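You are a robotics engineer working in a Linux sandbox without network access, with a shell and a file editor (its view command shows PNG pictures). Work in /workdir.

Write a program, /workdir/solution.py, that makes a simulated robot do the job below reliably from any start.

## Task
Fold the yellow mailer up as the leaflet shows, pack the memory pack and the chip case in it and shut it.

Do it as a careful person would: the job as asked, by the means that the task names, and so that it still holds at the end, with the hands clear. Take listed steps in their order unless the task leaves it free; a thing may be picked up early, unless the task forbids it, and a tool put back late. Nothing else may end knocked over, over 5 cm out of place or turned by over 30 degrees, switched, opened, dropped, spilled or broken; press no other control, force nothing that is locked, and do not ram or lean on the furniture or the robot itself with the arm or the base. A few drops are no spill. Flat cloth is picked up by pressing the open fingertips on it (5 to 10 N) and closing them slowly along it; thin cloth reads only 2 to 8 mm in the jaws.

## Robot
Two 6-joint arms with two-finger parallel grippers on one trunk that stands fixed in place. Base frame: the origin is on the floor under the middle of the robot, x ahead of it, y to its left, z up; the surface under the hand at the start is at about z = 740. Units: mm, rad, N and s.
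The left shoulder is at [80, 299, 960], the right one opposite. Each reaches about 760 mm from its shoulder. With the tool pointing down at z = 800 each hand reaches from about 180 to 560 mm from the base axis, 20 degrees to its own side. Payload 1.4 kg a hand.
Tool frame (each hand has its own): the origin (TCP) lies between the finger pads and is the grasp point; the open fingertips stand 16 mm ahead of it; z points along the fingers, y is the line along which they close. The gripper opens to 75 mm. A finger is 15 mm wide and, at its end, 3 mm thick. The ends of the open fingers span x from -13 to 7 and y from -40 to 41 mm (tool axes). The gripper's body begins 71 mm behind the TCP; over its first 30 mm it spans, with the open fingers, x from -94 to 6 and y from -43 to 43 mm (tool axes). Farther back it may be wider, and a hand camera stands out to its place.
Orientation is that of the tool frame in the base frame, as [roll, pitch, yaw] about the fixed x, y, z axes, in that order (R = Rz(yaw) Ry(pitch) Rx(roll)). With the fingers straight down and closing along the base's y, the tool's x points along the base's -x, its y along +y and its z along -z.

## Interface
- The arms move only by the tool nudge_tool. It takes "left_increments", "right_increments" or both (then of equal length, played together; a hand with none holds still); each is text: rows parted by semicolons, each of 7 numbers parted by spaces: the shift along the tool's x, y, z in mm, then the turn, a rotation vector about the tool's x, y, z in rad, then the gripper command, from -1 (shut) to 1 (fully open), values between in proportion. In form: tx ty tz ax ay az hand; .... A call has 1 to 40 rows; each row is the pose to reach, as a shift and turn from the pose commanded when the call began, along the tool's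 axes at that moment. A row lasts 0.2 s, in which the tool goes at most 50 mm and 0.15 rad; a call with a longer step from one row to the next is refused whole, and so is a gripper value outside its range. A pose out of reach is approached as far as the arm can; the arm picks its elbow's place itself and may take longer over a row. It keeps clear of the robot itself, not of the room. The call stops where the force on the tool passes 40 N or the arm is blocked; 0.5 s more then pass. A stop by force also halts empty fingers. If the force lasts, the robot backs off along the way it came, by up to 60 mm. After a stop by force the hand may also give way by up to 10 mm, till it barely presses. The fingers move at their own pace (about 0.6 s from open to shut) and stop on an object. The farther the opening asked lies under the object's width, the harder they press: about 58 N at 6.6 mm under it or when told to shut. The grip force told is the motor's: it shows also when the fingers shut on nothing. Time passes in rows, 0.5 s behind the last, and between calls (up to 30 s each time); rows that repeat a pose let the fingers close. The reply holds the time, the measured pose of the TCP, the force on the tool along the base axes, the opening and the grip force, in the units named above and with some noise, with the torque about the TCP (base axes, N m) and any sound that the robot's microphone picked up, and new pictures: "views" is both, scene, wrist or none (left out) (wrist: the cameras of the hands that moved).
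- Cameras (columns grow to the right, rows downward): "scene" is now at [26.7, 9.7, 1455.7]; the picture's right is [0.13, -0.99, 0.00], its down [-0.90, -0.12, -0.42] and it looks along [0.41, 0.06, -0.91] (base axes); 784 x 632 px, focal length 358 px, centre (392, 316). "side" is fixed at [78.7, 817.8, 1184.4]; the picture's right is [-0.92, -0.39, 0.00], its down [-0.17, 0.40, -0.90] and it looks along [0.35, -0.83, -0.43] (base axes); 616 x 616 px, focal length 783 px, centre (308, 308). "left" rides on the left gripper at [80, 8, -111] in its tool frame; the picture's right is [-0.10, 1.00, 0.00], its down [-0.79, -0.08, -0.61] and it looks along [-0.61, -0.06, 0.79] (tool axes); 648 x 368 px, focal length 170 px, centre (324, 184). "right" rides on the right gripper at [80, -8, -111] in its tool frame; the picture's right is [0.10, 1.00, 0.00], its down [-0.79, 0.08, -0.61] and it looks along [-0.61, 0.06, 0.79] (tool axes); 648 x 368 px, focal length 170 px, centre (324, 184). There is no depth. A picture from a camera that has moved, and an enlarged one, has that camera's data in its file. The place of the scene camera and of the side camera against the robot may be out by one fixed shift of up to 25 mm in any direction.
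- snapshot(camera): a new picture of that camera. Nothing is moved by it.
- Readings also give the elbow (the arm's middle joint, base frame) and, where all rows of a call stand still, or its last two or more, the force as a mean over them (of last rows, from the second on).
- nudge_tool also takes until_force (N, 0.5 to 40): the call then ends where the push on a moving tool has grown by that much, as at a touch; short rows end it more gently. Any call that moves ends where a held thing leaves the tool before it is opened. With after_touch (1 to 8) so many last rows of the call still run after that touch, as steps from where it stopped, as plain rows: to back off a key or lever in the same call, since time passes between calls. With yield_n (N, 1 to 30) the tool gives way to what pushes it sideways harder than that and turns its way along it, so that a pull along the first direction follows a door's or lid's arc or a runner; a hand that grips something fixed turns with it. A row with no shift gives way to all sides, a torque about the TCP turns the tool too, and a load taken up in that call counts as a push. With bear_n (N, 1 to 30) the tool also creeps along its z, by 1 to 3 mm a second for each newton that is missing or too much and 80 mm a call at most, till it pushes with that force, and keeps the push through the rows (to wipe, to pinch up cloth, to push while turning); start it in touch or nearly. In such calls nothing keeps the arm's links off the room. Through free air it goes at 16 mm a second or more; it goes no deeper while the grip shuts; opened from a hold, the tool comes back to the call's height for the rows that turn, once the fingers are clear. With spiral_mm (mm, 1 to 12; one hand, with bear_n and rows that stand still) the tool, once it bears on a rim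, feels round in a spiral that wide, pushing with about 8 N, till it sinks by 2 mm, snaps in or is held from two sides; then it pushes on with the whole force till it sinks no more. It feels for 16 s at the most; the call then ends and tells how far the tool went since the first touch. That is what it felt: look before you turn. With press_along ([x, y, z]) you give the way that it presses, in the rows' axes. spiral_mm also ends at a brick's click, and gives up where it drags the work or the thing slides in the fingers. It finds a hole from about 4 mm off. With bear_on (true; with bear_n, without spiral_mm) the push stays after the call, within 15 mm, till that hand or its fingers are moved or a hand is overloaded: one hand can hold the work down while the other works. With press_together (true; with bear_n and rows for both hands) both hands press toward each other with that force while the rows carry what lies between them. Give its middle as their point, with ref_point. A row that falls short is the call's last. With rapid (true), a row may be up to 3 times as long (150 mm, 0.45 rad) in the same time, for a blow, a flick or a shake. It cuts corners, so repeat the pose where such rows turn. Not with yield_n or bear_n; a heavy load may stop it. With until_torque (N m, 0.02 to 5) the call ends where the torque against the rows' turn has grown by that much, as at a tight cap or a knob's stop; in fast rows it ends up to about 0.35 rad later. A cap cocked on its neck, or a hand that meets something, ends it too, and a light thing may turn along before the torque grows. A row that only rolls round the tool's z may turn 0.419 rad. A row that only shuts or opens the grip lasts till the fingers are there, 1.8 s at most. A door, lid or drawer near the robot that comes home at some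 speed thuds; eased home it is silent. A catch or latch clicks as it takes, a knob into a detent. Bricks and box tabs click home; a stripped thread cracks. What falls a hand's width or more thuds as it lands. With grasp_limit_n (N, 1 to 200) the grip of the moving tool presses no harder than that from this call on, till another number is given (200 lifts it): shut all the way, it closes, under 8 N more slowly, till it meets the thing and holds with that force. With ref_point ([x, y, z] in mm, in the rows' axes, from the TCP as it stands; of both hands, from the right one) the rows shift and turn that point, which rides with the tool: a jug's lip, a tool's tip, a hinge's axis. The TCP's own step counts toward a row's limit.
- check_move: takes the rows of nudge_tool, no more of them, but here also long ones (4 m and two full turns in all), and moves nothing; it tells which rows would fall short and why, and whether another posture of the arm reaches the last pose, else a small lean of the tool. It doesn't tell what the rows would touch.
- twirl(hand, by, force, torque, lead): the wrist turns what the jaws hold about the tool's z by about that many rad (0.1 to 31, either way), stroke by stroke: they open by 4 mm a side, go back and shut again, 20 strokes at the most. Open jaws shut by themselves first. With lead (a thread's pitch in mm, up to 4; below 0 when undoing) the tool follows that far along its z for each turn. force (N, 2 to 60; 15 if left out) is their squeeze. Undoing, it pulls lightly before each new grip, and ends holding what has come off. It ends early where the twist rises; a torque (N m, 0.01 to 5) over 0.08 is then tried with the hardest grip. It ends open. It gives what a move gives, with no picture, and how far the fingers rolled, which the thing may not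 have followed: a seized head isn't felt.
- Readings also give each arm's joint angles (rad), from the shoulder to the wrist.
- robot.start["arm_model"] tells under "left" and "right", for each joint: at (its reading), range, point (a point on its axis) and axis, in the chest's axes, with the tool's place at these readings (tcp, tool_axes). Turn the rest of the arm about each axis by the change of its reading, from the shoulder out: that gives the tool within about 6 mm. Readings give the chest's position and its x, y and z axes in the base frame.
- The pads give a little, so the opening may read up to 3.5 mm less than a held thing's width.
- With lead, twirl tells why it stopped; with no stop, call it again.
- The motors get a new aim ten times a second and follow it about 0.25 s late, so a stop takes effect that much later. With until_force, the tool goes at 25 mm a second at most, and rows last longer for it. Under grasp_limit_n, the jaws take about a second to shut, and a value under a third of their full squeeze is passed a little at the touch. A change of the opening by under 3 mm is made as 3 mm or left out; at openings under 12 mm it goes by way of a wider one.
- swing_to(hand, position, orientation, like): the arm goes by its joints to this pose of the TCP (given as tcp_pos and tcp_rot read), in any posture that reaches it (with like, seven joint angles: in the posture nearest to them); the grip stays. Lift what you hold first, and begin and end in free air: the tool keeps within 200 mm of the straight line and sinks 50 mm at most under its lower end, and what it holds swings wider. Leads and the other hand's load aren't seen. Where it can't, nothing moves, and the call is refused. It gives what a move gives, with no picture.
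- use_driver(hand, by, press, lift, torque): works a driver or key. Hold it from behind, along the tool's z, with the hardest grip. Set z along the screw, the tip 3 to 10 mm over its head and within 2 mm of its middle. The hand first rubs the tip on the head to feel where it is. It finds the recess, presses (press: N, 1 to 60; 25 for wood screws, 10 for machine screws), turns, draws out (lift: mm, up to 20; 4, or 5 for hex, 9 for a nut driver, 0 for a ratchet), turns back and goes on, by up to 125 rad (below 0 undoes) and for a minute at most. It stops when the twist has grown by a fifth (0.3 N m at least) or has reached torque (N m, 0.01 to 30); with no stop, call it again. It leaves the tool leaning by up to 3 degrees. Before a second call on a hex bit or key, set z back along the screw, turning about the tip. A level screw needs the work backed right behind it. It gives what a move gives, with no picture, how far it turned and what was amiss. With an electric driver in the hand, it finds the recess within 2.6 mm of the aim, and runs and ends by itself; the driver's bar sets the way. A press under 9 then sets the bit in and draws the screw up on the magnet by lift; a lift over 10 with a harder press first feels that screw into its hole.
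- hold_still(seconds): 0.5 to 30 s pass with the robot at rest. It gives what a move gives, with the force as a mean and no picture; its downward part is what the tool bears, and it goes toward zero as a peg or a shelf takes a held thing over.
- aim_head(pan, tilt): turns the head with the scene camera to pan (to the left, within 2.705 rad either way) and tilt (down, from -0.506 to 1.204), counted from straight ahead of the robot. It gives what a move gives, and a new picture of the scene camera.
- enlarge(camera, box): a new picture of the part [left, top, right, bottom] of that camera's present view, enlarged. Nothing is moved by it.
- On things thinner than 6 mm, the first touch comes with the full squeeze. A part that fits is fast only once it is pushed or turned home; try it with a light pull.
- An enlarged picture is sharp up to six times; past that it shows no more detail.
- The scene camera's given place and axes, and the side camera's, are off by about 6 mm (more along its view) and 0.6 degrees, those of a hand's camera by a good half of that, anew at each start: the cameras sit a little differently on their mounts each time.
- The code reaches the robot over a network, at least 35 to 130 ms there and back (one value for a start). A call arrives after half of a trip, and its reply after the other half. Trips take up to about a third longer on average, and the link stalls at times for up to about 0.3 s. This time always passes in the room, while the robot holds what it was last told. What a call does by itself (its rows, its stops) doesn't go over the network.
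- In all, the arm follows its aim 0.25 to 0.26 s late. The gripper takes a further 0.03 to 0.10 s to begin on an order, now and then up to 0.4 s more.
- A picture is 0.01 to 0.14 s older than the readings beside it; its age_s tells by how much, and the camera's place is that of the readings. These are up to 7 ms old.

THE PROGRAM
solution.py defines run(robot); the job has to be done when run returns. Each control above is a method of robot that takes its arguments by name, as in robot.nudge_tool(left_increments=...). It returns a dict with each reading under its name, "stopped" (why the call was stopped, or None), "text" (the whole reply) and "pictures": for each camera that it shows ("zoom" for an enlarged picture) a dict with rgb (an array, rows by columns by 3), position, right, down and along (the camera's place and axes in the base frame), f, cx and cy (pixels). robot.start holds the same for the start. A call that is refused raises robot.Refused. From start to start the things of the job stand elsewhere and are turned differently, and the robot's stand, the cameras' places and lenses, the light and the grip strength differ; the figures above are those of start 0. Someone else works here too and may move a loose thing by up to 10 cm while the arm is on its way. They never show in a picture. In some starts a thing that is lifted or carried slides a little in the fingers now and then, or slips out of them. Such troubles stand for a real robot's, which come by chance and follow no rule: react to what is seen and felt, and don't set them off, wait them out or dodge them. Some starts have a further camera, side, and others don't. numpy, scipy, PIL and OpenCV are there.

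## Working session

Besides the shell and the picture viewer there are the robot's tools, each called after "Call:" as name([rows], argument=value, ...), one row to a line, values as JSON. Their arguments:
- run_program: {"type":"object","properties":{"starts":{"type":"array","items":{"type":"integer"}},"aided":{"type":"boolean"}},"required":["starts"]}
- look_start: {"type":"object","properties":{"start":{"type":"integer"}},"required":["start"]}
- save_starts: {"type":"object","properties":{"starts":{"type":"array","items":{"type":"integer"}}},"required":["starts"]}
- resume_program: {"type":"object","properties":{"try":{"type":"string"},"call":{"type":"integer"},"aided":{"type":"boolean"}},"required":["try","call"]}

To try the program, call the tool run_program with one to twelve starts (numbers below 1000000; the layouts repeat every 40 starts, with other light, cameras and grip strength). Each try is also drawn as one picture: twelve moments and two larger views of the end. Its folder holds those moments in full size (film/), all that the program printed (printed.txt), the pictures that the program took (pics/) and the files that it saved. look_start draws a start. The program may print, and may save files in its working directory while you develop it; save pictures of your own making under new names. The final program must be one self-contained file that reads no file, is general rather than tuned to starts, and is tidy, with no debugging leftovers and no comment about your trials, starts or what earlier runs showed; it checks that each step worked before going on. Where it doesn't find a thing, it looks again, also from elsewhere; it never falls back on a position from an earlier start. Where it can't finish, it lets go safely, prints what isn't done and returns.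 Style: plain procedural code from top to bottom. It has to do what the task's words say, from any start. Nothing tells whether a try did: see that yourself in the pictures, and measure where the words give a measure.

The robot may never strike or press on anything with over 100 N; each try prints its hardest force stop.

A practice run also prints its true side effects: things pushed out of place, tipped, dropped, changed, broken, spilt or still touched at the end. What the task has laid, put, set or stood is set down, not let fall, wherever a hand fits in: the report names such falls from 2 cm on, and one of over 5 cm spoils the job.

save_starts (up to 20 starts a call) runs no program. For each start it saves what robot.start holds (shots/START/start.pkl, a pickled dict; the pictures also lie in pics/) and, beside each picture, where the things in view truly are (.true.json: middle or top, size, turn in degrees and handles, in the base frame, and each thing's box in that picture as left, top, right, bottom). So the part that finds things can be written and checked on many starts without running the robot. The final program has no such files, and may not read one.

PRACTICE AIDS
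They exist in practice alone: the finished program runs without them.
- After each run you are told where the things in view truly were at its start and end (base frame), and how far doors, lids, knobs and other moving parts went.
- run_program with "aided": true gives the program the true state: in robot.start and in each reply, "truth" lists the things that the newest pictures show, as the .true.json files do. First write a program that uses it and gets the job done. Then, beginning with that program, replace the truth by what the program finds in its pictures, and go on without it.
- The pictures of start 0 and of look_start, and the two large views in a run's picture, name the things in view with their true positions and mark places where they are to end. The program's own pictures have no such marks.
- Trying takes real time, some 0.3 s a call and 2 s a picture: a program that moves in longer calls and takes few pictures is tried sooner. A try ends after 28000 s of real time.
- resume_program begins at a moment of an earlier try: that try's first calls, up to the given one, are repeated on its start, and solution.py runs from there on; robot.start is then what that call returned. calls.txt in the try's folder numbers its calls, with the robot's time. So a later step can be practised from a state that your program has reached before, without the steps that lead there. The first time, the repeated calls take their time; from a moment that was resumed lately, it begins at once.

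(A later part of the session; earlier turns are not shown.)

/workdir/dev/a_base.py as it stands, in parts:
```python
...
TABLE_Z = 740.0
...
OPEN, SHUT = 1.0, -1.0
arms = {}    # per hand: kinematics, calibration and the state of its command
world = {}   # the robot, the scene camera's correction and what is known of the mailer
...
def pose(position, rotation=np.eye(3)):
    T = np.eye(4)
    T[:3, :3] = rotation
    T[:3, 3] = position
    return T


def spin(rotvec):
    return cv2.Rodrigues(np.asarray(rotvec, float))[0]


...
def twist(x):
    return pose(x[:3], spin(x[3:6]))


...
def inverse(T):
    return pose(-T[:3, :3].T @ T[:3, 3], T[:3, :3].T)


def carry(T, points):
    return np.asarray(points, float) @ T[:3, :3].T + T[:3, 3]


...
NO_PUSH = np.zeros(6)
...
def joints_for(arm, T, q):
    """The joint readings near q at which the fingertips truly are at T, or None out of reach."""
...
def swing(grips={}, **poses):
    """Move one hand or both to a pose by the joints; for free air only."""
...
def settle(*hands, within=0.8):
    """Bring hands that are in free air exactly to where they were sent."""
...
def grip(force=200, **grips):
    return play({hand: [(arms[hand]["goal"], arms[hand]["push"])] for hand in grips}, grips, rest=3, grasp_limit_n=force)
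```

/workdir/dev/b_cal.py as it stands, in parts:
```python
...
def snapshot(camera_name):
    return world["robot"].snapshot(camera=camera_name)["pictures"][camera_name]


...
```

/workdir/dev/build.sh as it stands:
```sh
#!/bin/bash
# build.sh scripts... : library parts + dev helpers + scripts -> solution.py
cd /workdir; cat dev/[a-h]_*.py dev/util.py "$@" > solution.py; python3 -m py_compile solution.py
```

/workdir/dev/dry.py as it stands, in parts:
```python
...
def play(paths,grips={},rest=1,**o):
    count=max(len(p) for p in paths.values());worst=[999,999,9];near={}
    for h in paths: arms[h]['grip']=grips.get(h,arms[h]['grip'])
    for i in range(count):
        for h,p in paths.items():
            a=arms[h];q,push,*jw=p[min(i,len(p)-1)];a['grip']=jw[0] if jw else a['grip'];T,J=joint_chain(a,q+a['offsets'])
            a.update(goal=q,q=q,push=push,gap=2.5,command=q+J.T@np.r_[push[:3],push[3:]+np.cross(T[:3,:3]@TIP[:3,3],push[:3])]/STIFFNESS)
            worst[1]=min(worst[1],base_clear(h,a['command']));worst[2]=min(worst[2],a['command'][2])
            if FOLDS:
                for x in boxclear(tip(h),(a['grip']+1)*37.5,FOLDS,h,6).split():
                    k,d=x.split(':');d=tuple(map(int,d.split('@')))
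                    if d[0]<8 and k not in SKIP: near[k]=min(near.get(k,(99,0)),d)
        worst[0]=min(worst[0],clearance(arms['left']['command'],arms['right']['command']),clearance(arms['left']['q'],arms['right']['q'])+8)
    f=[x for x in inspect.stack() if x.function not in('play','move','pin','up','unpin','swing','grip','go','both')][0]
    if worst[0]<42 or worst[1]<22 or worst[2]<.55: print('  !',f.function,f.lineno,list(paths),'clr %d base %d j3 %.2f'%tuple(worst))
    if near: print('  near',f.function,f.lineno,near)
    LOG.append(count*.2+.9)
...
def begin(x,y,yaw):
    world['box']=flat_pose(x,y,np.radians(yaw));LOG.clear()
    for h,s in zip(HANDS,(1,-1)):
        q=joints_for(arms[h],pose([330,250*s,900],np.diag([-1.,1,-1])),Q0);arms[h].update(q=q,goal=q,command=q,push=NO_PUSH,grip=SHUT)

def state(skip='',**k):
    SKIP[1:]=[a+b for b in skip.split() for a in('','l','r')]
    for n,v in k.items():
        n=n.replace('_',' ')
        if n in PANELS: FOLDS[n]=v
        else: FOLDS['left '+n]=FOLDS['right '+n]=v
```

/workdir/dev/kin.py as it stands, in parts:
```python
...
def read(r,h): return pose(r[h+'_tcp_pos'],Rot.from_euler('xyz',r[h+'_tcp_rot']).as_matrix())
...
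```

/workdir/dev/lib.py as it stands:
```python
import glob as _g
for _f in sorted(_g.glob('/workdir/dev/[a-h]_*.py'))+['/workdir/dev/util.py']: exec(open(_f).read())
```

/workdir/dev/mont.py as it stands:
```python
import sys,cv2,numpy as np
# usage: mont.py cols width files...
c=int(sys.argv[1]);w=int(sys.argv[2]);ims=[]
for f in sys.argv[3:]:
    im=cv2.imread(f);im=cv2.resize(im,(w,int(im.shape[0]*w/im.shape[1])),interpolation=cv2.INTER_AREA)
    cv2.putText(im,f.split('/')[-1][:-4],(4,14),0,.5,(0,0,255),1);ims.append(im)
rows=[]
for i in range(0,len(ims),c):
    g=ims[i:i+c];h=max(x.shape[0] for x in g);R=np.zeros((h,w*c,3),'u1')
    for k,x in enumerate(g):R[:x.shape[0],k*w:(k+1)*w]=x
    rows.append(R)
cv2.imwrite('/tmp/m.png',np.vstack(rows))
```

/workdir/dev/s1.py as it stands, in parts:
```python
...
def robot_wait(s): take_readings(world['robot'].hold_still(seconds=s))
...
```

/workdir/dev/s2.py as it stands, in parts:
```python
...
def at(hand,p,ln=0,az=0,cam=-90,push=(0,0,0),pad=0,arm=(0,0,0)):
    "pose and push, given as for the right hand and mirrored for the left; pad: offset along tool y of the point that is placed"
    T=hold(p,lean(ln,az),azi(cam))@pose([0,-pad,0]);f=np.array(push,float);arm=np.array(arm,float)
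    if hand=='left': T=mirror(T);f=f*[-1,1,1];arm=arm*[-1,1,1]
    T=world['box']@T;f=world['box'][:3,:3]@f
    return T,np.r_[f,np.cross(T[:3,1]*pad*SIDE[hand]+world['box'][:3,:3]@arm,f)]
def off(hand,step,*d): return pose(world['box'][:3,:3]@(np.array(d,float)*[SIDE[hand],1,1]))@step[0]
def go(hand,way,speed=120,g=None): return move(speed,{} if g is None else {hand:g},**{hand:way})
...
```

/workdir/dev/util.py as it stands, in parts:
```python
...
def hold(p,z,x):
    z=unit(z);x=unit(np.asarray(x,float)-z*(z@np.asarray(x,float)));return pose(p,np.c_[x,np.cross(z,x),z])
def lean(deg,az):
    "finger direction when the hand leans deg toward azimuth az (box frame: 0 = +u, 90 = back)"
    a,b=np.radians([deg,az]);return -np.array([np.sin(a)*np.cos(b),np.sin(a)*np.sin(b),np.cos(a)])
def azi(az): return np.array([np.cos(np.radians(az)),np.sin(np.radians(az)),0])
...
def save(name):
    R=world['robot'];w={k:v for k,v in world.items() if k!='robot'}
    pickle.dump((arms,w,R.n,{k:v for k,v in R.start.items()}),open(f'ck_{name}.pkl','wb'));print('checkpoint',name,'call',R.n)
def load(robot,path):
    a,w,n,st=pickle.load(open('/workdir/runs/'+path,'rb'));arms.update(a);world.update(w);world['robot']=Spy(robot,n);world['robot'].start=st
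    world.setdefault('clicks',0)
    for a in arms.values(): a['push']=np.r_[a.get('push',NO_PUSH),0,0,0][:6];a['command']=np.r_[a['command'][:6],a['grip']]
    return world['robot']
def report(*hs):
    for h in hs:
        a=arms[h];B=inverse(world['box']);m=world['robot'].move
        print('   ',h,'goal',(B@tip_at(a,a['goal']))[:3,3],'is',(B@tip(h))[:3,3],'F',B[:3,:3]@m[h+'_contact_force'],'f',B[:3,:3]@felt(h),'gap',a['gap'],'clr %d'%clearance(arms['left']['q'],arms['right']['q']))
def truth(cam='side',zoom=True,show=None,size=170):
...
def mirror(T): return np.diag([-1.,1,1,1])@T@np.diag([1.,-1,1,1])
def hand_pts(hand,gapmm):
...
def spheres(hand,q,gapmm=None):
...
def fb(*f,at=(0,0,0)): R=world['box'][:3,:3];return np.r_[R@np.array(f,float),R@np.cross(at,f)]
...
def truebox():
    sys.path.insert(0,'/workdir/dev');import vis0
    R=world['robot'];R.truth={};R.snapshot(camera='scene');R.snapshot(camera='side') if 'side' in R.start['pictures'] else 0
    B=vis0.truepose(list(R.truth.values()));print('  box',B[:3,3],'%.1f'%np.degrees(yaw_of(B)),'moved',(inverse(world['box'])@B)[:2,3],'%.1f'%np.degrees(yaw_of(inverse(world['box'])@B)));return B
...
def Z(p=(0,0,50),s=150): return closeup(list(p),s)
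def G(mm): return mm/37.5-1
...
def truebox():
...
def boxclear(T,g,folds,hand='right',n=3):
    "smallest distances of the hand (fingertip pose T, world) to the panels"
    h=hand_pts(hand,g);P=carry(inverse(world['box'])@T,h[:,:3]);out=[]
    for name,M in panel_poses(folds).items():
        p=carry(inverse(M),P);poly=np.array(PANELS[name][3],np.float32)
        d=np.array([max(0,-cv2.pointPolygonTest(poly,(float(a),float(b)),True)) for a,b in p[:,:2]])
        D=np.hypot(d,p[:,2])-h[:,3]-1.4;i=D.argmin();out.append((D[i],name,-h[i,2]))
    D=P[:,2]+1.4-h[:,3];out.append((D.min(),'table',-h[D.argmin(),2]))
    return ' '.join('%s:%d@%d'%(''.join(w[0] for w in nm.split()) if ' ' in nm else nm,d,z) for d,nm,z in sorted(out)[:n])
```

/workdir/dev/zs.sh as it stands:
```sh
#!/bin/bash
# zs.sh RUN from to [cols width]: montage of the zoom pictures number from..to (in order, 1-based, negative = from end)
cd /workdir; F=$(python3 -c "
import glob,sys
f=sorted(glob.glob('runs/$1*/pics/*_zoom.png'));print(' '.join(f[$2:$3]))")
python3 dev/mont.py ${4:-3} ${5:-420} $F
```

Call:
resume_program(try="069_start3", call=291, aided=true)

```text
start 3: the program ran to its end; ended at 498 s after 30 calls; force stops 0; side effects: none; picture: runs/071_start3/film.png
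truly, at the start (base frame, mm): yellow mailer middle [456.0, -36.0, 741.0], turned -83.0 degrees; memory pack middle [476.0, 263.0, 748.0], turned 97.0 degrees; yellow mailer inside top [460.0, -35.0, 743.0], turned -83.0 degrees; chip case middle [499.0, -374.0, 748.0], turned 36.0 degrees; yellow mailer left inner wall middle [434.0, 148.0, 741.0], turned to -0.0 degrees (shut 90.0, open 0.0); yellow mailer right inner wall middle [479.0, -220.0, 741.0], turned to -0.0 degrees (shut 90.0, open 0.0)
truly, at the end (base frame, mm): yellow mailer middle [386.0, 7.0, 741.0], turned -85.0 degrees; memory pack middle [472.0, 275.0, 748.0], turned 95.0 degrees; yellow mailer inside top [390.0, 7.0, 743.0], turned -85.0 degrees; chip case middle [499.0, -374.0, 748.0], turned 36.0 degrees; yellow mailer left lid wing middle [428.0, 112.0, 851.0], turned to -1.1 degrees (shut 90.0, open 0.0); yellow mailer right lid wing middle [446.0, -89.0, 851.0], turned to 0.9 degrees (shut 90.0, open 0.0); yellow mailer left wall top middle [378.0, 94.0, 800.0], turned to 93.1 degrees (shut 90.0, open 0.0); yellow mailer right wall top middle [394.0, -81.0, 800.0], turned to 91.3 degrees (shut 90.0, open 0.0); yellow mailer left outer wall middle [378.0, 97.0, 771.0], turned to 89.5 degrees (shut 90.0, open 0.0); yellow mailer right outer wall middle [395.0, -84.0, 771.0], turned to 89.5 degrees (shut 90.0, open 0.0); yellow mailer left inner wall middle [379.0, 90.0, 771.0], turned to 86.2 degrees (shut 90.0, open 0.0); yellow mailer left front ear middle [349.0, 91.0, 770.0], turned to 89.4 degrees (shut 90.0, open 0.0); yellow mailer right front ear middle [365.0, -83.0, 770.0], turned to 89.4 degrees (shut 90.0, open 0.0); yellow mailer right inner wall middle [394.0, -77.0,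 772.0], turned to 88.0 degrees (shut 90.0, open 0.0); yellow mailer right back ear middle [423.0, -78.0, 770.0], turned to 89.4 degrees (shut 90.0, open 0.0); yellow mailer tuck flap middle [435.0, 11.0, 926.0], turned to -0.0 degrees (shut 90.0, open 0.0)
truly, parts that move: yellow mailer left inner wall turns from 90 (shut) to 0 (open) degrees: -0 at the start, -0 to 103.3 on the way, 86.2 at the end; yellow mailer right inner wall turns from 90 (shut) to 0 (open) degrees: -0 at the start, -0 to 101.8 on the way, 88 at the end; yellow mailer right wall top turns from 90 (shut) to 0 (open) degrees: 77.5 at the start, 77.4 to 91.3 on the way, 91.3 at the end; yellow mailer right lid wing turns from 90 (shut) to 0 (open) degrees: 1 at the start, 0.9 to 1 on the way, 0.9 at the end; yellow mailer right front ear turns from 90 (shut) to 0 (open) degrees: 89.4 at the start, 89.4 to 89.5 on the way, 89.4 at the end; yellow mailer right outer wall turns from 90 (shut) to 0 (open) degrees: 89.6 at the start, 89.5 to 89.7 on the way, 89.5 at the end; yellow mailer right back ear turns from 90 (shut) to 0 (open) degrees: 89.4 at the start, 89.4 to 89.5 on the way, 89.4 at the end; yellow mailer lid turns from 90 (shut) to 0 (open) degrees: 2.8 at the start, 2 to 2.8 on the way, 2 at the end
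    left goal [-85.  -5.  69.] is [-85.7  -4.9  68.8] F [ 6.   6.9 -2.6] f [-0.3  0.1  0.9] gap 0.0 clr 37
   call 297 ['heard: click']
    left goal [-85.  -5.  61.] is [-86.5  -5.5  61.4] F [2.9 1.6 7.5] f [-0.4  0.4 -4.5] gap 0.0 clr 37
  Z298 lbe=89.4 lfe=89.4 liw=98.7 llw=-1.1 low=89.5 lwt=80.5 rbe=89.4 rfe=89.4 riw=101.6 rlw=1 row=89.6 rwt=77.5
    left goal [-85.  -5.  61.] is [-86.3  -5.9  60.8] F [ 1.1 -0.8 11.4] f [-0.4  0.5 -9.3] gap 0.0 clr 37
  Z300 lbe=89.4 lfe=89.4 liw=96.9 llw=-1.1 low=89.5 lwt=82.4 rbe=89.4 rfe=89.4 riw=101.8 rlw=1 row=89.6 rwt=77.4
    left goal [-85.  -5.  61.] is [-85.9  -6.   59.4] F [ 0.4 -0.8 18.7] f [ -0.5   0.4 -15.8] gap 0.0 clr 36
  Z302 lbe=89.4 lfe=89.4 liw=88.7 llw=-1.1 low=89.5 lwt=90.7 rbe=89.4 rfe=89.4 riw=101.8 rlw=1 row=89.6 rwt=77.4
    left goal [-85.  -5.  61.] is [-86.8  -6.9  58.3] F [ 1.6  0.2 24.7] f [ -0.5   0.3 -22.3] gap 0.0 clr 37
  Z304 lbe=89.4 lfe=89.4 liw=86.1 llw=-1.1 low=89.5 lwt=93.2 rbe=89.4 rfe=89.4 riw=101.8 rlw=1 row=89.6 rwt=77.4
  Z306 bw=87.5 fw=88 llw=-1.1 lwt=93.3 lid=2 rbe=89.4 rfe=89.4 riw=101.8 rlw=0.9 row=89.6 rwt=77.4
    right goal [85. -5. 69.] is [84.7 -4.9 69.2] F [ 4.  -4.9  0.4] f [ 0.1 -0.3 -0.8] gap 0.0 clr 126
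   call 312 ['heard: click']
    right goal [85. -5. 61.] is [85.4 -7.2 61.3] F [-1.2  0.1  6.7] f [ 0.1  0.3 -5.1] gap 0.0 clr 127
  Z313 bw=89 fw=89.1 llw=-1.1 lwt=93.1 lid=2 rbe=89.4 rfe=89.4 riw=97.7 rlw=0.9 row=89.6 rwt=81.5
    right goal [85. -5. 61.] is [85.1 -7.8 60.4] F [-0.5 -1.2 12.3] f [ 0.2  0.2 -9.7] gap 0.0 clr 128
  Z315 bw=89.2 fw=89.2 llw=-1.1 lwt=93.1 lid=2 rbe=89.4 rfe=89.4 riw=95.1 rlw=0.9 row=89.5 rwt=84.2
    right goal [85. -5. 61.] is [85.2 -8.  59.4] F [-0.3 -1.3 19.6] f [  0.1   0.1 -16.4] gap 0.0 clr 128
  Z317 bw=89.2 fw=89.3 llw=-1.1 lwt=93.1 lid=2 rbe=89.4 rfe=89.4 riw=89.4 rlw=0.9 row=89.5 rwt=89.9
    right goal [85. -5. 61.] is [85.2 -8.4 58.6] F [ 0.5 -2.  27. ] f [  0.2  -0.  -23.1] gap 0.0 clr 128
  Z319 bw=89.3 fw=89.3 llw=-1.1 lwt=93.1 lid=2 rbe=89.5 rfe=89.5 riw=88.1 rlw=0.9 row=89.7 rwt=91.2
  Z321 lbe=89.4 lfe=89.4 liw=86.2 llw=-1.1 low=89.5 lwt=93.1 rbe=89.4 rfe=89.4 riw=88 rlw=0.9 row=89.5 rwt=91.3
checkpoint o call 321
```

```bash
cd /workdir
python3 - <<'E'
import pickle,json,glob
t=json.load(open('/workdir/shots/3/pics/000_scene.true.json'))
for x in (t if isinstance(t,list) else t.get('things',t)): print({k:v for k,v in x.items()} if 'mailer' not in x['name'] or 'inside' in x['name'] else x['name'])
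E
cat > dev/s4.py <<'E'
DOWN=np.diag([-1.,1,-1])
def item_pose(name):
    R=world['robot'];R.truth={};R.snapshot(camera='scene');t=R.truth[name];return np.array(t['centre'][:2]),np.radians(t['yaw'])
def pack(h,name,width,z0):
    c,yaw=item_pose(name);best=None
    for k in(0,1):
        x=np.array([np.cos(yaw+k*np.pi),np.sin(yaw+k*np.pi),0]);T=hold([*c,TABLE_Z+3],[0,0,-1],x);q=joints_for(arms[h],pose([0,0,40])@T,Q0)
        if q is not None and(best is None or abs(q[5])<best[0]): best=abs(q[5]),T
    T=best[1];U=lambda d:pose([0,0,d])@T
    swing(**{h:U(70)},grips={h:OPEN});go(h,[U(15)]);settle(h);go(h,[T],40);grip(30,**{h:SHUT});report(h)
    P=at(h,[0,-2,z0+3],0,0,0)
    go(h,[U(25)],60);go(h,[U(85)]);swing(**{h:off(h,P,150,0,85)});go(h,[off(h,P,0,0,80)]);settle(h);Z()
    go(h,[off(h,P,0,0,10)],80);settle(h);go(h,[P[0],at(h,[0,-2,z0+3],0,0,0,(0,0,-1.5))],20);report(h);Z()
    go(h,[P[0]]);grip(**{h:G(width+8)});go(h,[off(h,P,0,0,85),off(h,P,200,0,100)]);Z()
    print(world['robot'].truth.get(name))
Q0=np.array([0.3,0.6,1.5,0.8,1.57,0.0])
def pin_items(h,N=14):
    P=at(h,[8,0,34.4],28,-20,-60,(0,0,-N))
    go(h,[off(h,P,60,-10,90),off(h,P,10,0,45),off(h,P,0,0,10)],g=SHUT);go(h,[P[0],P],30);report(h)
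def wing(h,top=152):
    def W(w,f=0,o=4):
        a=np.radians(w);r=np.array([np.cos(a),-np.sin(a),0]);n=np.array([-np.sin(a),-np.cos(a),0])
        return at(h,np.array([79.2,53,112])+40*r-o*n,62,np.interp(w,[0,90,150],[8,0,-12]),-90+np.interp(w,[0,90,150],[8,0,-12])*0+0,f*n)
    def W(w,f=0,o=4):
        a=np.radians(w);r=np.array([np.cos(a),-np.sin(a),0]);n=np.array([-np.sin(a),-np.cos(a),0]);az=np.interp(w,[0,90,150],[8,0,-12])
        return at(h,np.array([79.2,52,112])+40*r-o*n,62,az,az,f*n)
    go(h,[off(h,W(0,o=14),50,0,10),W(0,o=14)],g=SHUT)
    for s in((0,15,30),(45,60,75),(90,105,120),(135,top)):
        go(h,[W(w,2.5*(w>0)) for w in s],60);report(h);Z()
    robot_wait(4);Z()
    go(h,[W(w) for w in(135,115,95,80)]+[off(h,W(80),80,0,10)],80);Z()
E
cat > dev/x2.py <<'E'
def run(robot):
    robot=load(robot,'071_start3/ck_o.pkl');world['box']=truebox()
    pack('left','memory pack',36,1.4);pack('right','chip case',48,17.4);world['box']=truebox();save('p')
    pin_items('left');wing('right');save('q')
E
dev/build.sh dev/s[1-4].py dev/x2.py
```

```text
yellow mailer
{'name': 'memory pack', 'centre': [476.0, 263.0, 748.0], 'size': [120.0, 36.0, 16.0], 'yaw': 97.0, 'tilt': 0, 'foot_top_z': [740.0, 756.0], 'box': [205, 403, 267, 435]}
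{'name': 'yellow mailer inside', 'top': [460.0, -35.0, 743.0], 'size': [137.0, 76.0], 'yaw': -83.0}
{'name': 'chip case', 'centre': [499.0, -374.0, 748.0], 'size': [72.0, 48.0, 17.0], 'yaw': 36.0, 'tilt': 0, 'foot_top_z': [740.0, 757.0], 'box': [499, 351, 538, 385]}
yellow mailer left inner wall
yellow mailer right inner wall
```

```bash
cd /workdir; sed -i "s/command=q+J.T@np.r_\[push\[:3\],push\[3:\]+np.cross(T\[:3,:3\]@TIP\[:3,3\],push\[:3\])\]\/STIFFNESS)/command=q+J.T@np.r_[push[:3],push[3:]+np.cross(T[:3,:3]@TIP[:3,3],push[:3])]\/STIFFNESS)/" dev/dry.py
cat > /tmp/t.py <<'E'
exec(open('/workdir/dev/off.py').read())
for f in('s1','s2','s3','s4','dry'): exec(compile(open('/workdir/dev/%s.py'%f).read(),f,'exec'))
ZS=Z
begin(386,7,-85);state(front=89,back=89,lid=2,outer=90,top=90,inner=90,front_ear=90,back_ear=90,skip='lw rw')
pin_items('left');wing('right')
E
python3 /tmp/t.py
```

```text
  near pin_items 19 {'tuck': (-12, 97), 'lid': (-12, 97)}
  near pin_items 19 {'lid': (-13, 97), 'tuck': (-12, 125)}
  near wing 29 {'tuck': (6, 66)}
```

```bash
cd /workdir; sed -i "s/P=at(h,\[8,0,34.4\],28,-20,-60,(0,0,-N))/P=at(h,[8,-1,34.4],28,-25,-5,(0,0,-N))/" dev/s4.py; python3 /tmp/t.py; dev/build.sh dev/s[1-4].py dev/x2.py
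```

```text
  ! wing 29 ['right'] clr 31 base 222 j3 1.91
  ! wing 29 ['right'] clr 24 base 227 j3 2.07
  near wing 29 {'tuck': (6, 66)}
  ! wing 31 ['right'] clr 25 base 218 j3 1.71
```

Call:
resume_program(try="071_start3", call=321, aided=true)

```text
start 3: the program crashed; ended at 553 s after 42 calls; force stops 0; side effects: mailer chips is still touched; mailer flap is still touched; mailer right dust is still touched; picture: runs/072_start3/film.png
truly, at the start (base frame, mm): yellow mailer middle [456.0, -36.0, 741.0], turned -83.0 degrees; memory pack middle [476.0, 263.0, 748.0], turned 97.0 degrees; yellow mailer inside top [460.0, -35.0, 743.0], turned -83.0 degrees; chip case middle [499.0, -374.0, 748.0], turned 36.0 degrees; yellow mailer left inner wall middle [434.0, 148.0, 741.0], turned to -0.0 degrees (shut 90.0, open 0.0); yellow mailer right inner wall middle [479.0, -220.0, 741.0], turned to -0.0 degrees (shut 90.0, open 0.0)
truly, at the end (base frame, mm): yellow mailer middle [401.0, 68.0, 741.0], turned -101.0 degrees; memory pack middle [407.0, 63.0, 751.0], turned 91.0 degrees; yellow mailer inside top [405.0, 68.0, 743.0], turned -101.0 degrees; chip case middle [389.0, -69.0, 871.0], turned 90.0 degrees; yellow mailer right lid wing middle [427.0, -40.0, 850.0], turned to -3.0 degrees (shut 90.0, open 0.0); yellow mailer right wall top middle [384.0, -18.0, 800.0], turned to 90.6 degrees (shut 90.0, open 0.0); yellow mailer left wall top middle [419.0, 154.0, 801.0], turned to 89.8 degrees (shut 90.0, open 0.0); yellow mailer left lid wing middle [465.0, 159.0, 850.0], turned to 1.2 degrees (shut 90.0, open 0.0); yellow mailer right outer wall middle [384.0, -21.0, 771.0], turned to 89.5 degrees (shut 90.0, open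 0.0); yellow mailer right inner wall middle [385.0, -14.0, 772.0], turned to 88.7 degrees (shut 90.0, open 0.0); yellow mailer left front ear middle [390.0, 160.0, 770.0], turned to 89.4 degrees (shut 90.0, open 0.0); yellow mailer right back ear middle [412.0, -23.0, 769.0], turned to 89.4 degrees (shut 90.0, open 0.0); yellow mailer right front ear middle [356.0, -12.0, 770.0], turned to 89.4 degrees (shut 90.0, open 0.0); yellow mailer left outer wall middle [419.0, 158.0, 771.0], turned to 89.5 degrees (shut 90.0, open 0.0); yellow mailer left inner wall middle [418.0, 151.0, 772.0], turned to 89.5 degrees (shut 90.0, open 0.0); yellow mailer tuck flap middle [416.0, 65.0, 911.0], turned to 57.0 degrees (shut 90.0, open 0.0)
truly, parts that move: yellow mailer left inner wall turns from 90 (shut) to 0 (open) degrees: -0 at the start, -0 to 103.3 on the way, 89.5 at the end; yellow mailer right inner wall turns from 90 (shut) to 0 (open) degrees: -0 at the start, -0 to 101.8 on the way, 88.7 at the end; yellow mailer right wall top turns from 90 (shut) to 0 (open) degrees: 77.5 at the start, 77.4 to 91.3 on the way, 90.6 at the end; yellow mailer right lid wing turns from 90 (shut) to 0 (open) degrees: 1 at the start, -3 to 1 on the way, -3 at the end; yellow mailer right front ear turns from 90 (shut) to 0 (open) degrees: 89.4 at the start, 89.4 to 89.5 on the way, 89.4 at the end; yellow mailer right outer wall turns from 90 (shut) to 0 (open) degrees: 89.6 at the start, 89.5 to 89.7 on the way, 89.5 at the end; yellow mailer right back ear turns from 90 (shut) to 0 (open) degrees: 89.4 at the start, 89.4 to 89.5 on the way, 89.4 at the end; yellow mailer lid turns from 90 (shut) to 0 (open) degrees: 2.8 at the start, -4.3 to 2.8 on the way, -2.5 at the end
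4 lbe=89.4 lfe=89.4 liw=86.2 llw=1.4 low=89.5 lwt=93.1 lid=1.8 rlw=0.9 rwt=91.3
   call 340 ['the left forearm leant on something, up to 11 N']
   call 341 ['the left forearm leant on something, up to 16 N']
   call 342 ['the left forearm leant on something, up to 7 N']
   call 343 ['the left forearm leant on something, up to 5 N']
    left goal [-0.  -2.   4.4] is [14.5 11.5 11.6] F [-2.1 -1.3  5.8] f [-0.2  0.2 -5.3] gap 35.1 clr 53
  Z346 bw=88 fw=89.1 lbe=89.4 lfe=89.4 liw=89.1 low=89.5 lwt=90.2 rbe=89.4 rfe=89.4 riw=88.4 row=89.5 rwt=90.9
   call 347 ['the left forearm leant on something, up to 5 N']
   call 348 ['the left forearm leant on something, up to 5 N']
  Z350 lbe=89.4 lfe=89.4 liw=89.2 llw=1.2 low=89.5 lwt=90.1 rbe=89.4 rfe=89.4 riw=88.5 rlw=0.9 row=89.5 rwt=90.8
{'name': 'memory pack', 'centre': [412.0, -12.0, 751.0], 'size': [120.0, 36.0, 16.0], 'yaw': 103.0, 'tilt': 0, 'foot_top_z': [743.0, 759.0]}
    right goal [389.4  77.    1.6] is [388.1  75.3   0.7] F [0.1 1.2 3.3] f [-0.3  0.1 -1.4] gap 47.3 clr 415
   call 363 ['right hand out of reach, approached as far as the arm can: row 7 (row 7: the arm would meet the other arm; short by 17.0 mm and 0.0 rad)']
Traceback (most recent call last):
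  File "solution.py", line 887, in run
    pack('left','memory pack',36,1.4);pack('right','chip case',48,17.4);world['box']=truebox();save('p')
                                      ~~~~^^^^^^^^^^^^^^^^^^^^^^^^^^^^^
  File "solution.py", line 865, in pack
    go(h,[U(25)],60);go(h,[U(85)]);swing(**{h:off(h,P,150,0,85)});go(h,[off(h,P,0,0,80)]);settle(h);Z()
                                                                  ~~^^^^^^^^^^^^^^^^^^^^^
  File "solution.py", line 711, in go
    def go(hand,way,speed=120,g=None): return move(speed,{} if g is None else {hand:g},**{hand:way})
                                              ~~~~^^^^^^^^^^^^^^^^^^^^^^^^^^^^^^^^^^^^^^^^^^^^^^^^^^
  File "solution.py", line 256, in move
    return play({hand: straight(hand, way, speed) for hand, way in poses.items()}, grips)
  File "solution.py", line 230, in play
    return send(rows, carrying, options)
  File "solution.py", line 208, in send
    raise Trouble("the arms were stopped: %s" % reply["stopped"])
<run_path>.Trouble: the arms were stopped: None
```

```bash
cd /workdir; head -8 runs/072_start3/printed.txt | cut -c1-200; dev/zs.sh 072 0 3 3 480
```

```text
  box [386.3   6.7 741.4] -84.7 tilt 0 moved [-6.6  2.9] 3.2 res 0.3
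    left goal [-259.3  110.1    1.6] is [-261.2  111.     1.6] F [ 0.7 -0.6  1.5] f [-0.3  0.2 -0.7] gap 35.1 clr 346
  Z339 bw=89.5 fw=89.4 lbe=89.4 lfe=89.4 liw=86.2 llw=1.4 low=89.5 lwt=93.1 lid=1.8 rlw=0.9 rwt=91.3
   call 340 ['the left forearm leant on something, up to 11 N']
   call 341 ['the left forearm leant on something, up to 16 N']
   call 342 ['the left forearm leant on something, up to 7 N']
   call 343 ['the left forearm leant on something, up to 5 N']
    left goal [-0.  -2.   4.4] is [14.5 11.5 11.6] F [-2.1 -1.3  5.8] f [-0.2  0.2 -5.3] gap 35.1 clr 53
```

View /tmp/m.png

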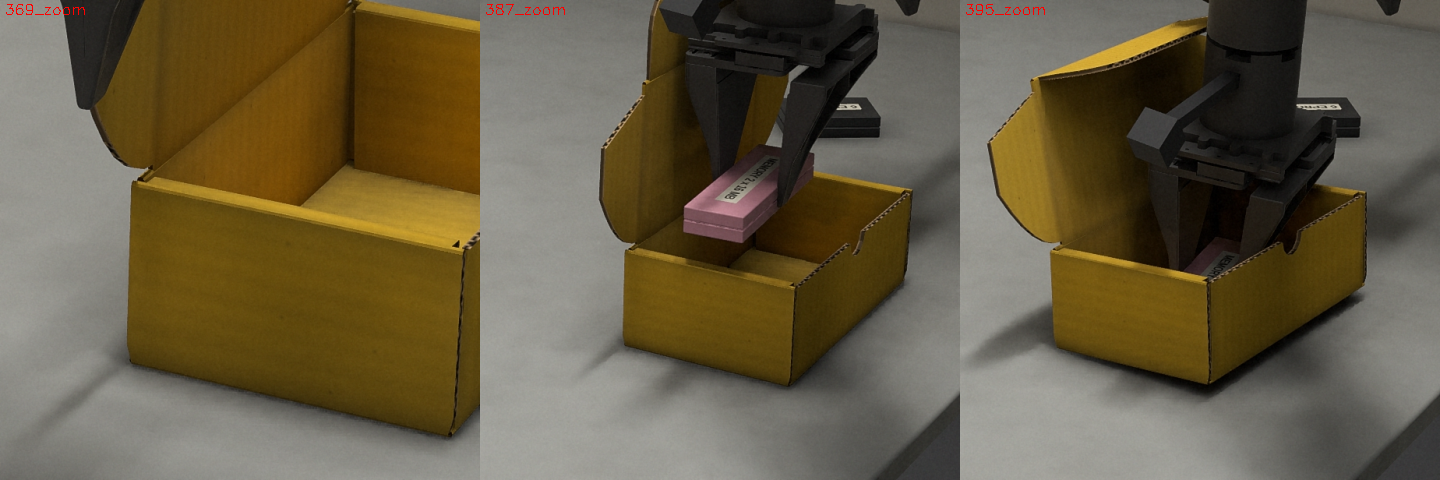

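View /workdir/runs/072_start3/film.png

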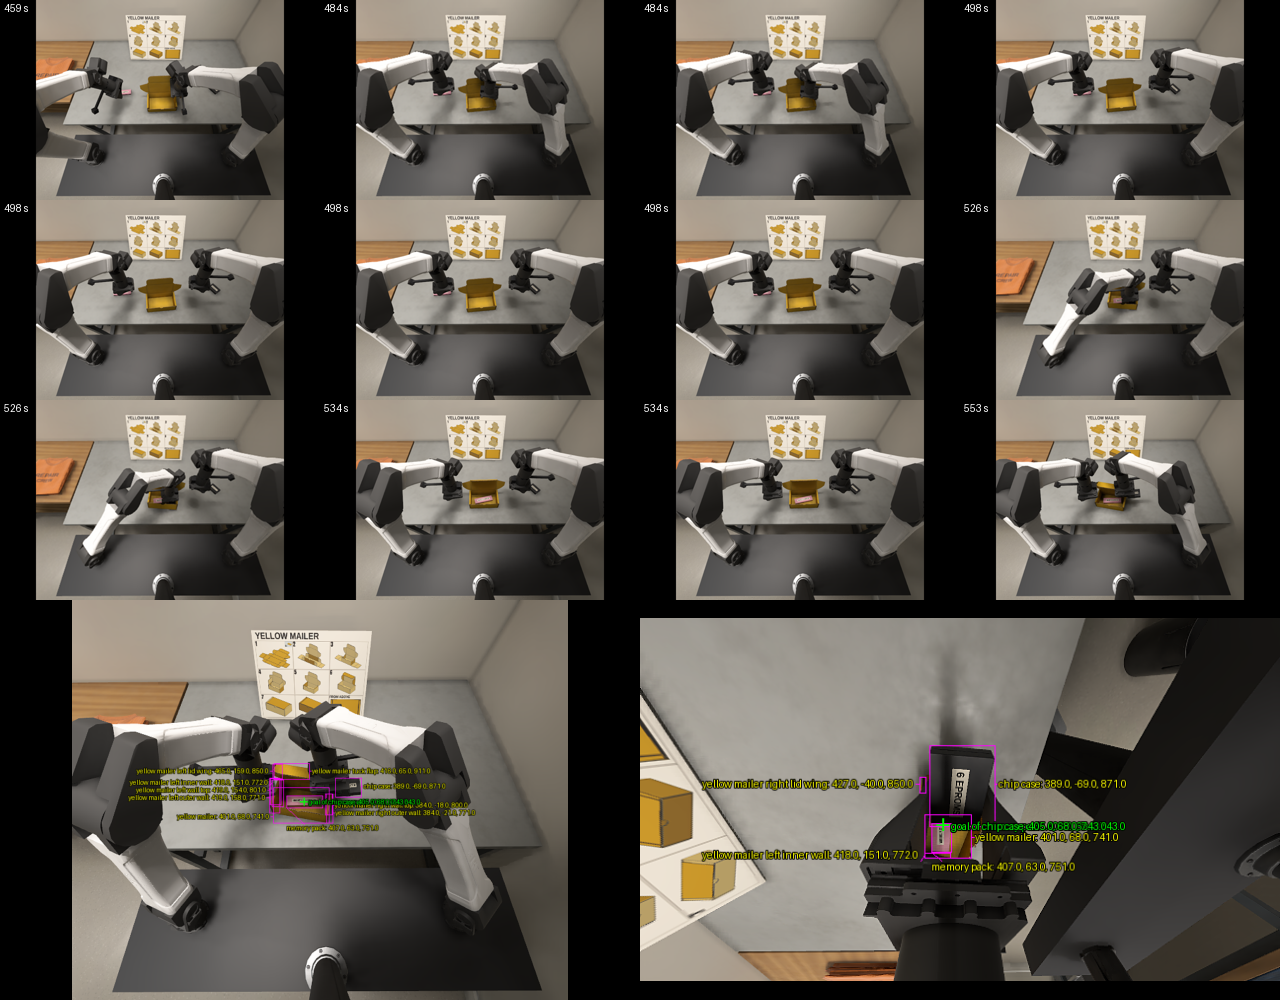

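```bash
cd /workdir; python3 - <<'E'
s=open('dev/util.py').read()
s=s.replace("""    h=hand_pts(hand,g);P=carry(inverse(world['box'])@T,h[:,:3]);out=[]
""","""    h=hand_pts(hand,g);q=joints_for(arms[hand],T,np.array([0.3,0.6,1.5,0.8,1.57,0.0]))
    if q is not None: w=spheres(hand,q,g)[len(h):];h=np.vstack([h,np.c_[carry(inverse(T),w[:,:3]),w[:,3]]])
    P=carry(inverse(world['box'])@T,h[:,:3]);out=[]
""")
open('dev/util.py','w').write(s)
E
cat > /tmp/t.py <<'E'
exec(open('/workdir/dev/off.py').read())
for f in('s1','s2','s3','s4','dry'): exec(compile(open('/workdir/dev/%s.py'%f).read(),f,'exec'))
state(front=89,back=89,lid=2,outer=90,top=90,inner=90,front_ear=90,back_ear=90)
for x,y,yaw in((385,0,-90),(360,0,-90),(385,30,-90)):
  begin(x,y,yaw)
  for ln in(0,15,20,25,30,35,40):
    print(x,y,ln,'pack',boxclear(at('left',[0,-2,4.4],ln,0,0)[0],44,FOLDS,'left',5),'| case',boxclear(at('right',[0,-2,20.4],ln,0,0)[0],56,FOLDS,'right',4))
E
python3 /tmp/t.py
```

```text
385 0 0 pack tuck:-28@176 lid:-11@176 rw:-3@176 rt:0@66 ro:1@66 | case tuck:-18@181 lw:5@75 lid:5@75 front:10@46
385 0 15 pack tuck:-26@179 floor:1@1 lid:2@179 table:4@1 front:11@66 | case tuck:-24@180 lid:5@75 lw:9@66 front:10@46
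385 0 20 pack tuck:-26@179 floor:1@1 lid:3@179 table:4@1 front:11@66 | case tuck:-24@180 lid:5@75 front:9@46 back:13@46
385 0 25 pack tuck:-25@180 floor:1@1 lid:3@180 table:3@1 front:10@66 | case tuck:-24@180 lid:4@75 front:9@46 back:13@46
385 0 30 pack tuck:-25@181 floor:0@1 lid:2@181 table:3@1 front:9@66 | case tuck:-26@180 lid:4@75 front:9@46 back:12@56
385 0 35 pack tuck:-25@182 lid:0@182 floor:0@1 table:3@1 front:9@66 | case tuck:-28@180 lid:4@75 front:8@56 back:11@56
385 0 40 pack tuck:-26@183 lid:-4@183 floor:0@1 table:2@1 lw:4@183 | case tuck:-29@180 lid:4@75 front:7@56 back:10@56
360 0 0 pack tuck:-29@176 lid:-11@176 rw:-3@176 rt:0@66 ro:1@66 | case tuck:-16@181 lw:5@75 lid:5@75 front:10@46
360 0 15 pack tuck:-27@178 floor:1@1 lid:2@178 table:4@1 front:11@66 | case tuck:-23@181 lid:5@75 lw:9@66 front:10@46
360 0 20 pack tuck:-27@179 floor:1@1 lid:4@179 table:4@1 front:11@66 | case tuck:-22@180 lid:5@75 front:9@46 back:13@46
360 0 25 pack tuck:-26@180 floor:1@1 table:3@1 lid:4@180 front:10@66 | case tuck:-23@180 lid:4@75 front:9@46 back:13@46
360 0 30 pack tuck:-26@181 floor:0@1 lid:2@181 table:3@1 front:9@66 | case tuck:-24@180 lid:4@75 front:9@46 back:12@56
360 0 35 pack tuck:-26@182 lid:0@182 floor:0@1 table:3@1 front:9@66 | case tuck:-26@180 lid:4@75 front:8@56 back:11@56
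360 0 40 pack tuck:-27@182 lid:-4@182 floor:0@1 table:2@1 lw:5@182 | case tuck:-27@180 lid:4@75 front:7@56 back:10@56
385 30 0 pack tuck:-27@176 lid:-11@176 rw:-2@176 rt:0@66 ro:1@66 | case tuck:-15@181 lw:5@75 lid:5@75 front:10@46
385 30 15 pack tuck:-25@178 floor:1@1 lid:1@178 table:4@1 front:11@66 | case tuck:-22@181 lid:5@75 lw:9@66 front:10@46
385 30 20 pack tuck:-24@179 floor:1@1 lid:3@179 table:4@1 front:11@66 | case tuck:-22@180 lid:5@75 front:9@46 back:13@46
385 30 25 pack tuck:-24@180 floor:1@1 lid:3@180 table:3@1 front:10@66 | case tuck:-22@180 lid:4@75 front:9@46 back:13@46
385 30 30 pack tuck:-24@181 floor:0@1 lid:1@181 table:3@1 front:9@66 | case tuck:-23@180 lid:4@75 front:9@46 back:12@56
385 30 35 pack tuck:-24@182 lid:-1@182 floor:0@1 table:3@1 front:9@66 | case tuck:-25@180 lid:4@75 front:8@56 back:11@56
385 30 40 pack tuck:-24@183 lid:-6@183 floor:0@1 lw:2@183 table:2@1 | case tuck:-26@180 lid:4@75 front:7@56 back:10@56
```

```bash
cd /workdir; python3 - <<'E'
s=open('dev/s4.py').read()
a=s.index('def pack(');b=s.index('Q0=')
s=s[:a]+'''def pack(h,name,width,z0,ln,PL):
    c,yaw=item_pose(name);best=None;yaw+=0
    for k in(0,1):
        a=np.degrees(yaw+k*np.pi);T=hold([*c,TABLE_Z+3+ln*.08],lean(ln,a),azi(a));q=joints_for(arms[h],pose([0,0,40])@T,Q0)
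        if q is not None and(best is None or abs(q[5])<best[0]): best=abs(q[5]),T
    T=best[1];U=lambda d:pose([0,0,d])@T
    swing(**{h:U(70)},grips={h:OPEN});go(h,[U(15)]);settle(h);go(h,[T],40);grip(30,**{h:SHUT});report(h)
    P=PL(0)
    go(h,[U(25)],60);go(h,[U(85)]);swing(**{h:off(h,P,150,-15,85)});go(h,[off(h,P,0,-15,75)]);settle(h);Z()
    go(h,[off(h,P,0,-2,10)],80);settle(h);go(h,[P[0],PL(1.5)],20);report(h);Z()
    go(h,[P[0]]);grip(**{h:G(width+9)});go(h,[off(h,P,0,-18,75),off(h,P,220,-30,100)]);Z()
    print(world['robot'].truth.get(name))
def packs():
    pack('left','memory pack',36,1.4,0,lambda f:at('left',[0,6,1.4+3+4.7],15,-90,0,(0,0,-f)))
    pack('right','chip case',48,17.4,20,lambda f:at('right',[0,5,17.4+4.6],20,-90,-90,(0,0,-f)))
'''+s[b:]
s=s.replace("P=at(h,[8,-1,34.4],28,-25,-5,(0,0,-N))","P=at(h,[12,5,34.4],46,-20,-20,(0,0,-N))")
a=s.index('    def W(w');b=s.index('    def W(w',a+5);s=s[:a]+s[b:]
open('dev/s4.py','w').write(s)
E
cat > /tmp/t.py <<'E'
exec(open('/workdir/dev/off.py').read())
for f in('s1','s2','s3','s4','dry'): exec(compile(open('/workdir/dev/%s.py'%f).read(),f,'exec'))
begin(386,7,-85);state(front=89,back=89,lid=2,outer=90,top=90,inner=90,front_ear=90,back_ear=90)
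item_pose=lambda n:(np.array([472,275]),1.66) if n[0]=='m' else (np.array([499,-374]),.63)
packs();state(skip='lw rw');print()
pin_items('left');wing('right')
E
python3 /tmp/t.py
```

```text
  near pack 12 {'lw': (4, 66), 'lid': (5, 66), 'tuck': (5, 97)}
  near pack 13 {'tuck': (5, 170)}
  near pack 13 {'tuck': (2, 169), 'rt': (1, 66), 'ro': (1, 66), 'ri': (1, 66), 'floor': (7, 1), 'rfe': (7, 66)}
  near pack 14 {'rt': (1, 66), 'ro': (1, 66), 'ri': (1, 66), 'tuck': (2, 169), 'floor': (7, 1), 'rfe': (7, 66)}
  near pack 14 {'rt': (-4, 66), 'ro': (-4, 66), 'ri': (-3, 66), 'rfe': (-1, 66), 'floor': (1, 1), 'front': (2, 66)}
None
  near pack 12 {'tuck': (-10, 66)}
  near pack 13 {'tuck': (-10, 75), 'lid': (-10, 66)}
  near pack 13 {'lid': (-9, 66), 'tuck': (-11, 179)}
  near pack 14 {'tuck': (-11, 179), 'lid': (-9, 66)}
  near pack 14 {'tuck': (-11, 179), 'lid': (-9, 66)}
  near pack 14 {'lid': (-10, 75), 'tuck': (-9, 66)}
None

  near pin_items 22 {'tuck': (5, 97)}
  near pin_items 22 {'tuck': (3, 176), 'lid': (6, 97)}
  near wing 29 {'tuck': (6, 66)}
```

```bash
cd /workdir; cat > /tmp/t.py <<'E'
exec(open('/workdir/dev/off.py').read())
for f in('s1','s2','s3','s4','dry'): exec(compile(open('/workdir/dev/%s.py'%f).read(),f,'exec'))
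begin(385,0,-90);state(front=89,back=89,lid=2,outer=90,top=90,inner=90,front_ear=90,back_ear=90)
def PK(h,p,side,tilt):
    T=pose(p,spin([np.radians(tilt),0,0]))@hold([0,0,0],lean(side,0),azi(0));return world['box']@(mirror(T) if h=='left' else T)
f=lambda s:' '.join(x for x in s.split() if not x.startswith(('floor','table')))
for side in(10,25):
  for tilt in(14,17,20):
    for v in(4,9): print(side,tilt,v,f(boxclear(PK('left',[0,v,9],side,tilt),43,FOLDS,'left',6)))
for ln in(28,33,38):
  for v in(5,-2): print(ln,v,f(boxclear(at('right',[0,v,22],ln,-90,-90)[0],56,FOLDS,'right',4)))
for ln in(40,48):
  for az in(-20,-30,-40): print(ln,az,f(boxclear(at('left',[12,5,34.4],ln,az,az)[0],0,FOLDS,'left',4)))
E
python3 /tmp/t.py
```

```text
10 14 4 tuck:-3@171 front:2@66 ri:11@66 rt:11@66
10 14 9 tuck:-9@171 front:7@66 ri:11@66 rt:11@66
10 17 4 front:-1@66 tuck:6@170 ri:9@66 rt:9@66
10 17 9 tuck:1@170 front:3@66 ri:9@66 rt:9@66
10 20 4 front:-4@66 ri:7@66 rt:7@66 rfe:10@66
10 20 9 front:0@66 ri:7@66 rt:7@66 rfe:10@66
25 14 4 tuck:-4@174 front:1@66 back:22@1 lid:22@175
25 14 9 tuck:-10@174 front:6@66 back:17@1 lid:18@66
25 17 4 front:-1@66 tuck:5@173 back:22@1 lid:26@66
25 17 9 tuck:0@173 front:2@75 back:17@1 lid:21@66
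25 20 4 front:-4@75 tuck:16@172 back:23@1 lid:29@46
25 20 9 front:0@75 tuck:10@172 back:18@1 lid:24@46
28 5 lid:-10@66 tuck:13@97
28 -2 lid:-3@66 tuck:19@97 front:20@56
33 5 lid:-1@66 tuck:18@75
33 -2 lid:5@66 front:15@56
38 5 lid:7@66 front:15@66
38 -2 front:10@56 lid:14@66
40 -20 tuck:-8@177 lid:2@97 lw:20@97
40 -30 tuck:2@174 lid:5@97 lw:27@97
40 -40 tuck:8@97 lid:8@97 front:26@56
48 -20 tuck:7@178 lid:8@97 lw:20@97 li:23@66
48 -30 lid:13@97 tuck:13@97 front:24@66 li:24@66
48 -40 lid:19@97 tuck:19@97 front:20@66 lt:27@75
```

```bash
cd /workdir; python3 - <<'E'
s=open('dev/s4.py').read()
a=s.index('def pack(');b=s.index('Q0=')
s=s[:a]+'''def pack(h,name,width,ln,along,spot,turn,tilt):
    "item frame: x toward the end on the camera's side, origin under its middle"
    c,yaw=item_pose(name);best=None
    grasp=hold([along,0,3+ln*.08],lean(ln,0),azi(0))
    for k in(0,1):
        T=twist([*c,TABLE_Z,0,0,yaw+k*np.pi])@grasp;q=joints_for(arms[h],pose([0,0,40])@T,Q0)
        if q is not None and(best is None or abs(q[5])<best[0]): best=abs(q[5]),T
    T=best[1];U=lambda d:pose([0,0,d])@T
    swing(**{h:U(70)},grips={h:OPEN});go(h,[U(15)]);settle(h);go(h,[T],40);grip(30,**{h:SHUT});report(h)
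    P=world['box']@pose(spot+np.array([0,0,width/2*np.sin(np.radians(tilt))]),spin([np.radians(tilt),0,0])@spin([0,0,np.radians(turn)]))@grasp,NO_PUSH
    go(h,[U(25)],60);go(h,[U(85)]);swing(**{h:off(h,P,150,-20,85)});go(h,[off(h,P,0,-20,70)]);settle(h);Z()
    go(h,[off(h,P,0,-16,38-spot[2]),off(h,P,0,-3,7)],80);settle(h);go(h,[P[0],(P[0],fb(0,0,-1.5))],20);report(h);Z()
    go(h,[P[0]]);grip(**{h:G(width+8)});go(h,[off(h,P,0,-3,12),off(h,P,0,-16,45),off(h,P,0,-20,70),off(h,P,220,-40,100)]);Z()
    print(world['robot'].truth.get(name))
def packs():
    pack('left','memory pack',36,15,5,np.array([0,7,1.4]),180,16)
    pack('right','chip case',48,30,10,np.array([0,4,17.4]),-90,0)
'''+s[b:]
s=s.replace("P=at(h,[12,5,34.4],46,-20,-20,(0,0,-N))","P=at(h,[12,5,34.4],46,-30,-30,(0,0,-N))").replace("off(h,P,60,-10,90),off(h,P,10,0,45)","off(h,P,60,-25,70),off(h,P,10,-8,40)")
open('dev/s4.py','w').write(s)
E
cat > /tmp/t.py <<'E'
exec(open('/workdir/dev/off.py').read())
for f in('s1','s2','s3','s4','dry'): exec(compile(open('/workdir/dev/%s.py'%f).read(),f,'exec'))
begin(386,7,-85);state(front=89,back=89,lid=2,outer=90,top=90,inner=90,front_ear=90,back_ear=90)
item_pose=lambda n:(np.array([472,275]),1.66) if n[0]=='m' else (np.array([499,-374]),.63)
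packs();state(skip='lw rw');print()
pin_items('left');wing('right')
E
python3 /tmp/t.py; dev/build.sh dev/s[1-4].py dev/x2.py
```

```text
  near pack 15 {'tuck': (7, 171)}
  near pack 15 {'tuck': (3, 171), 'floor': (7, 1)}
  near pack 16 {'tuck': (3, 171), 'floor': (7, 1)}
  near pack 16 {'floor': (1, 1), 'front': (1, 66), 'tuck': (3, 171)}
  near pack 16 {'front': (5, 56)}
None
  near pack 15 {'lid': (6, 66)}
  near pack 15 {'lid': (3, 66)}
  near pack 16 {'lid': (3, 66)}
  near pack 16 {'lid': (3, 66)}
  near pack 16 {'lid': (6, 66)}
None

  near wing 31 {'tuck': (6, 66)}
```

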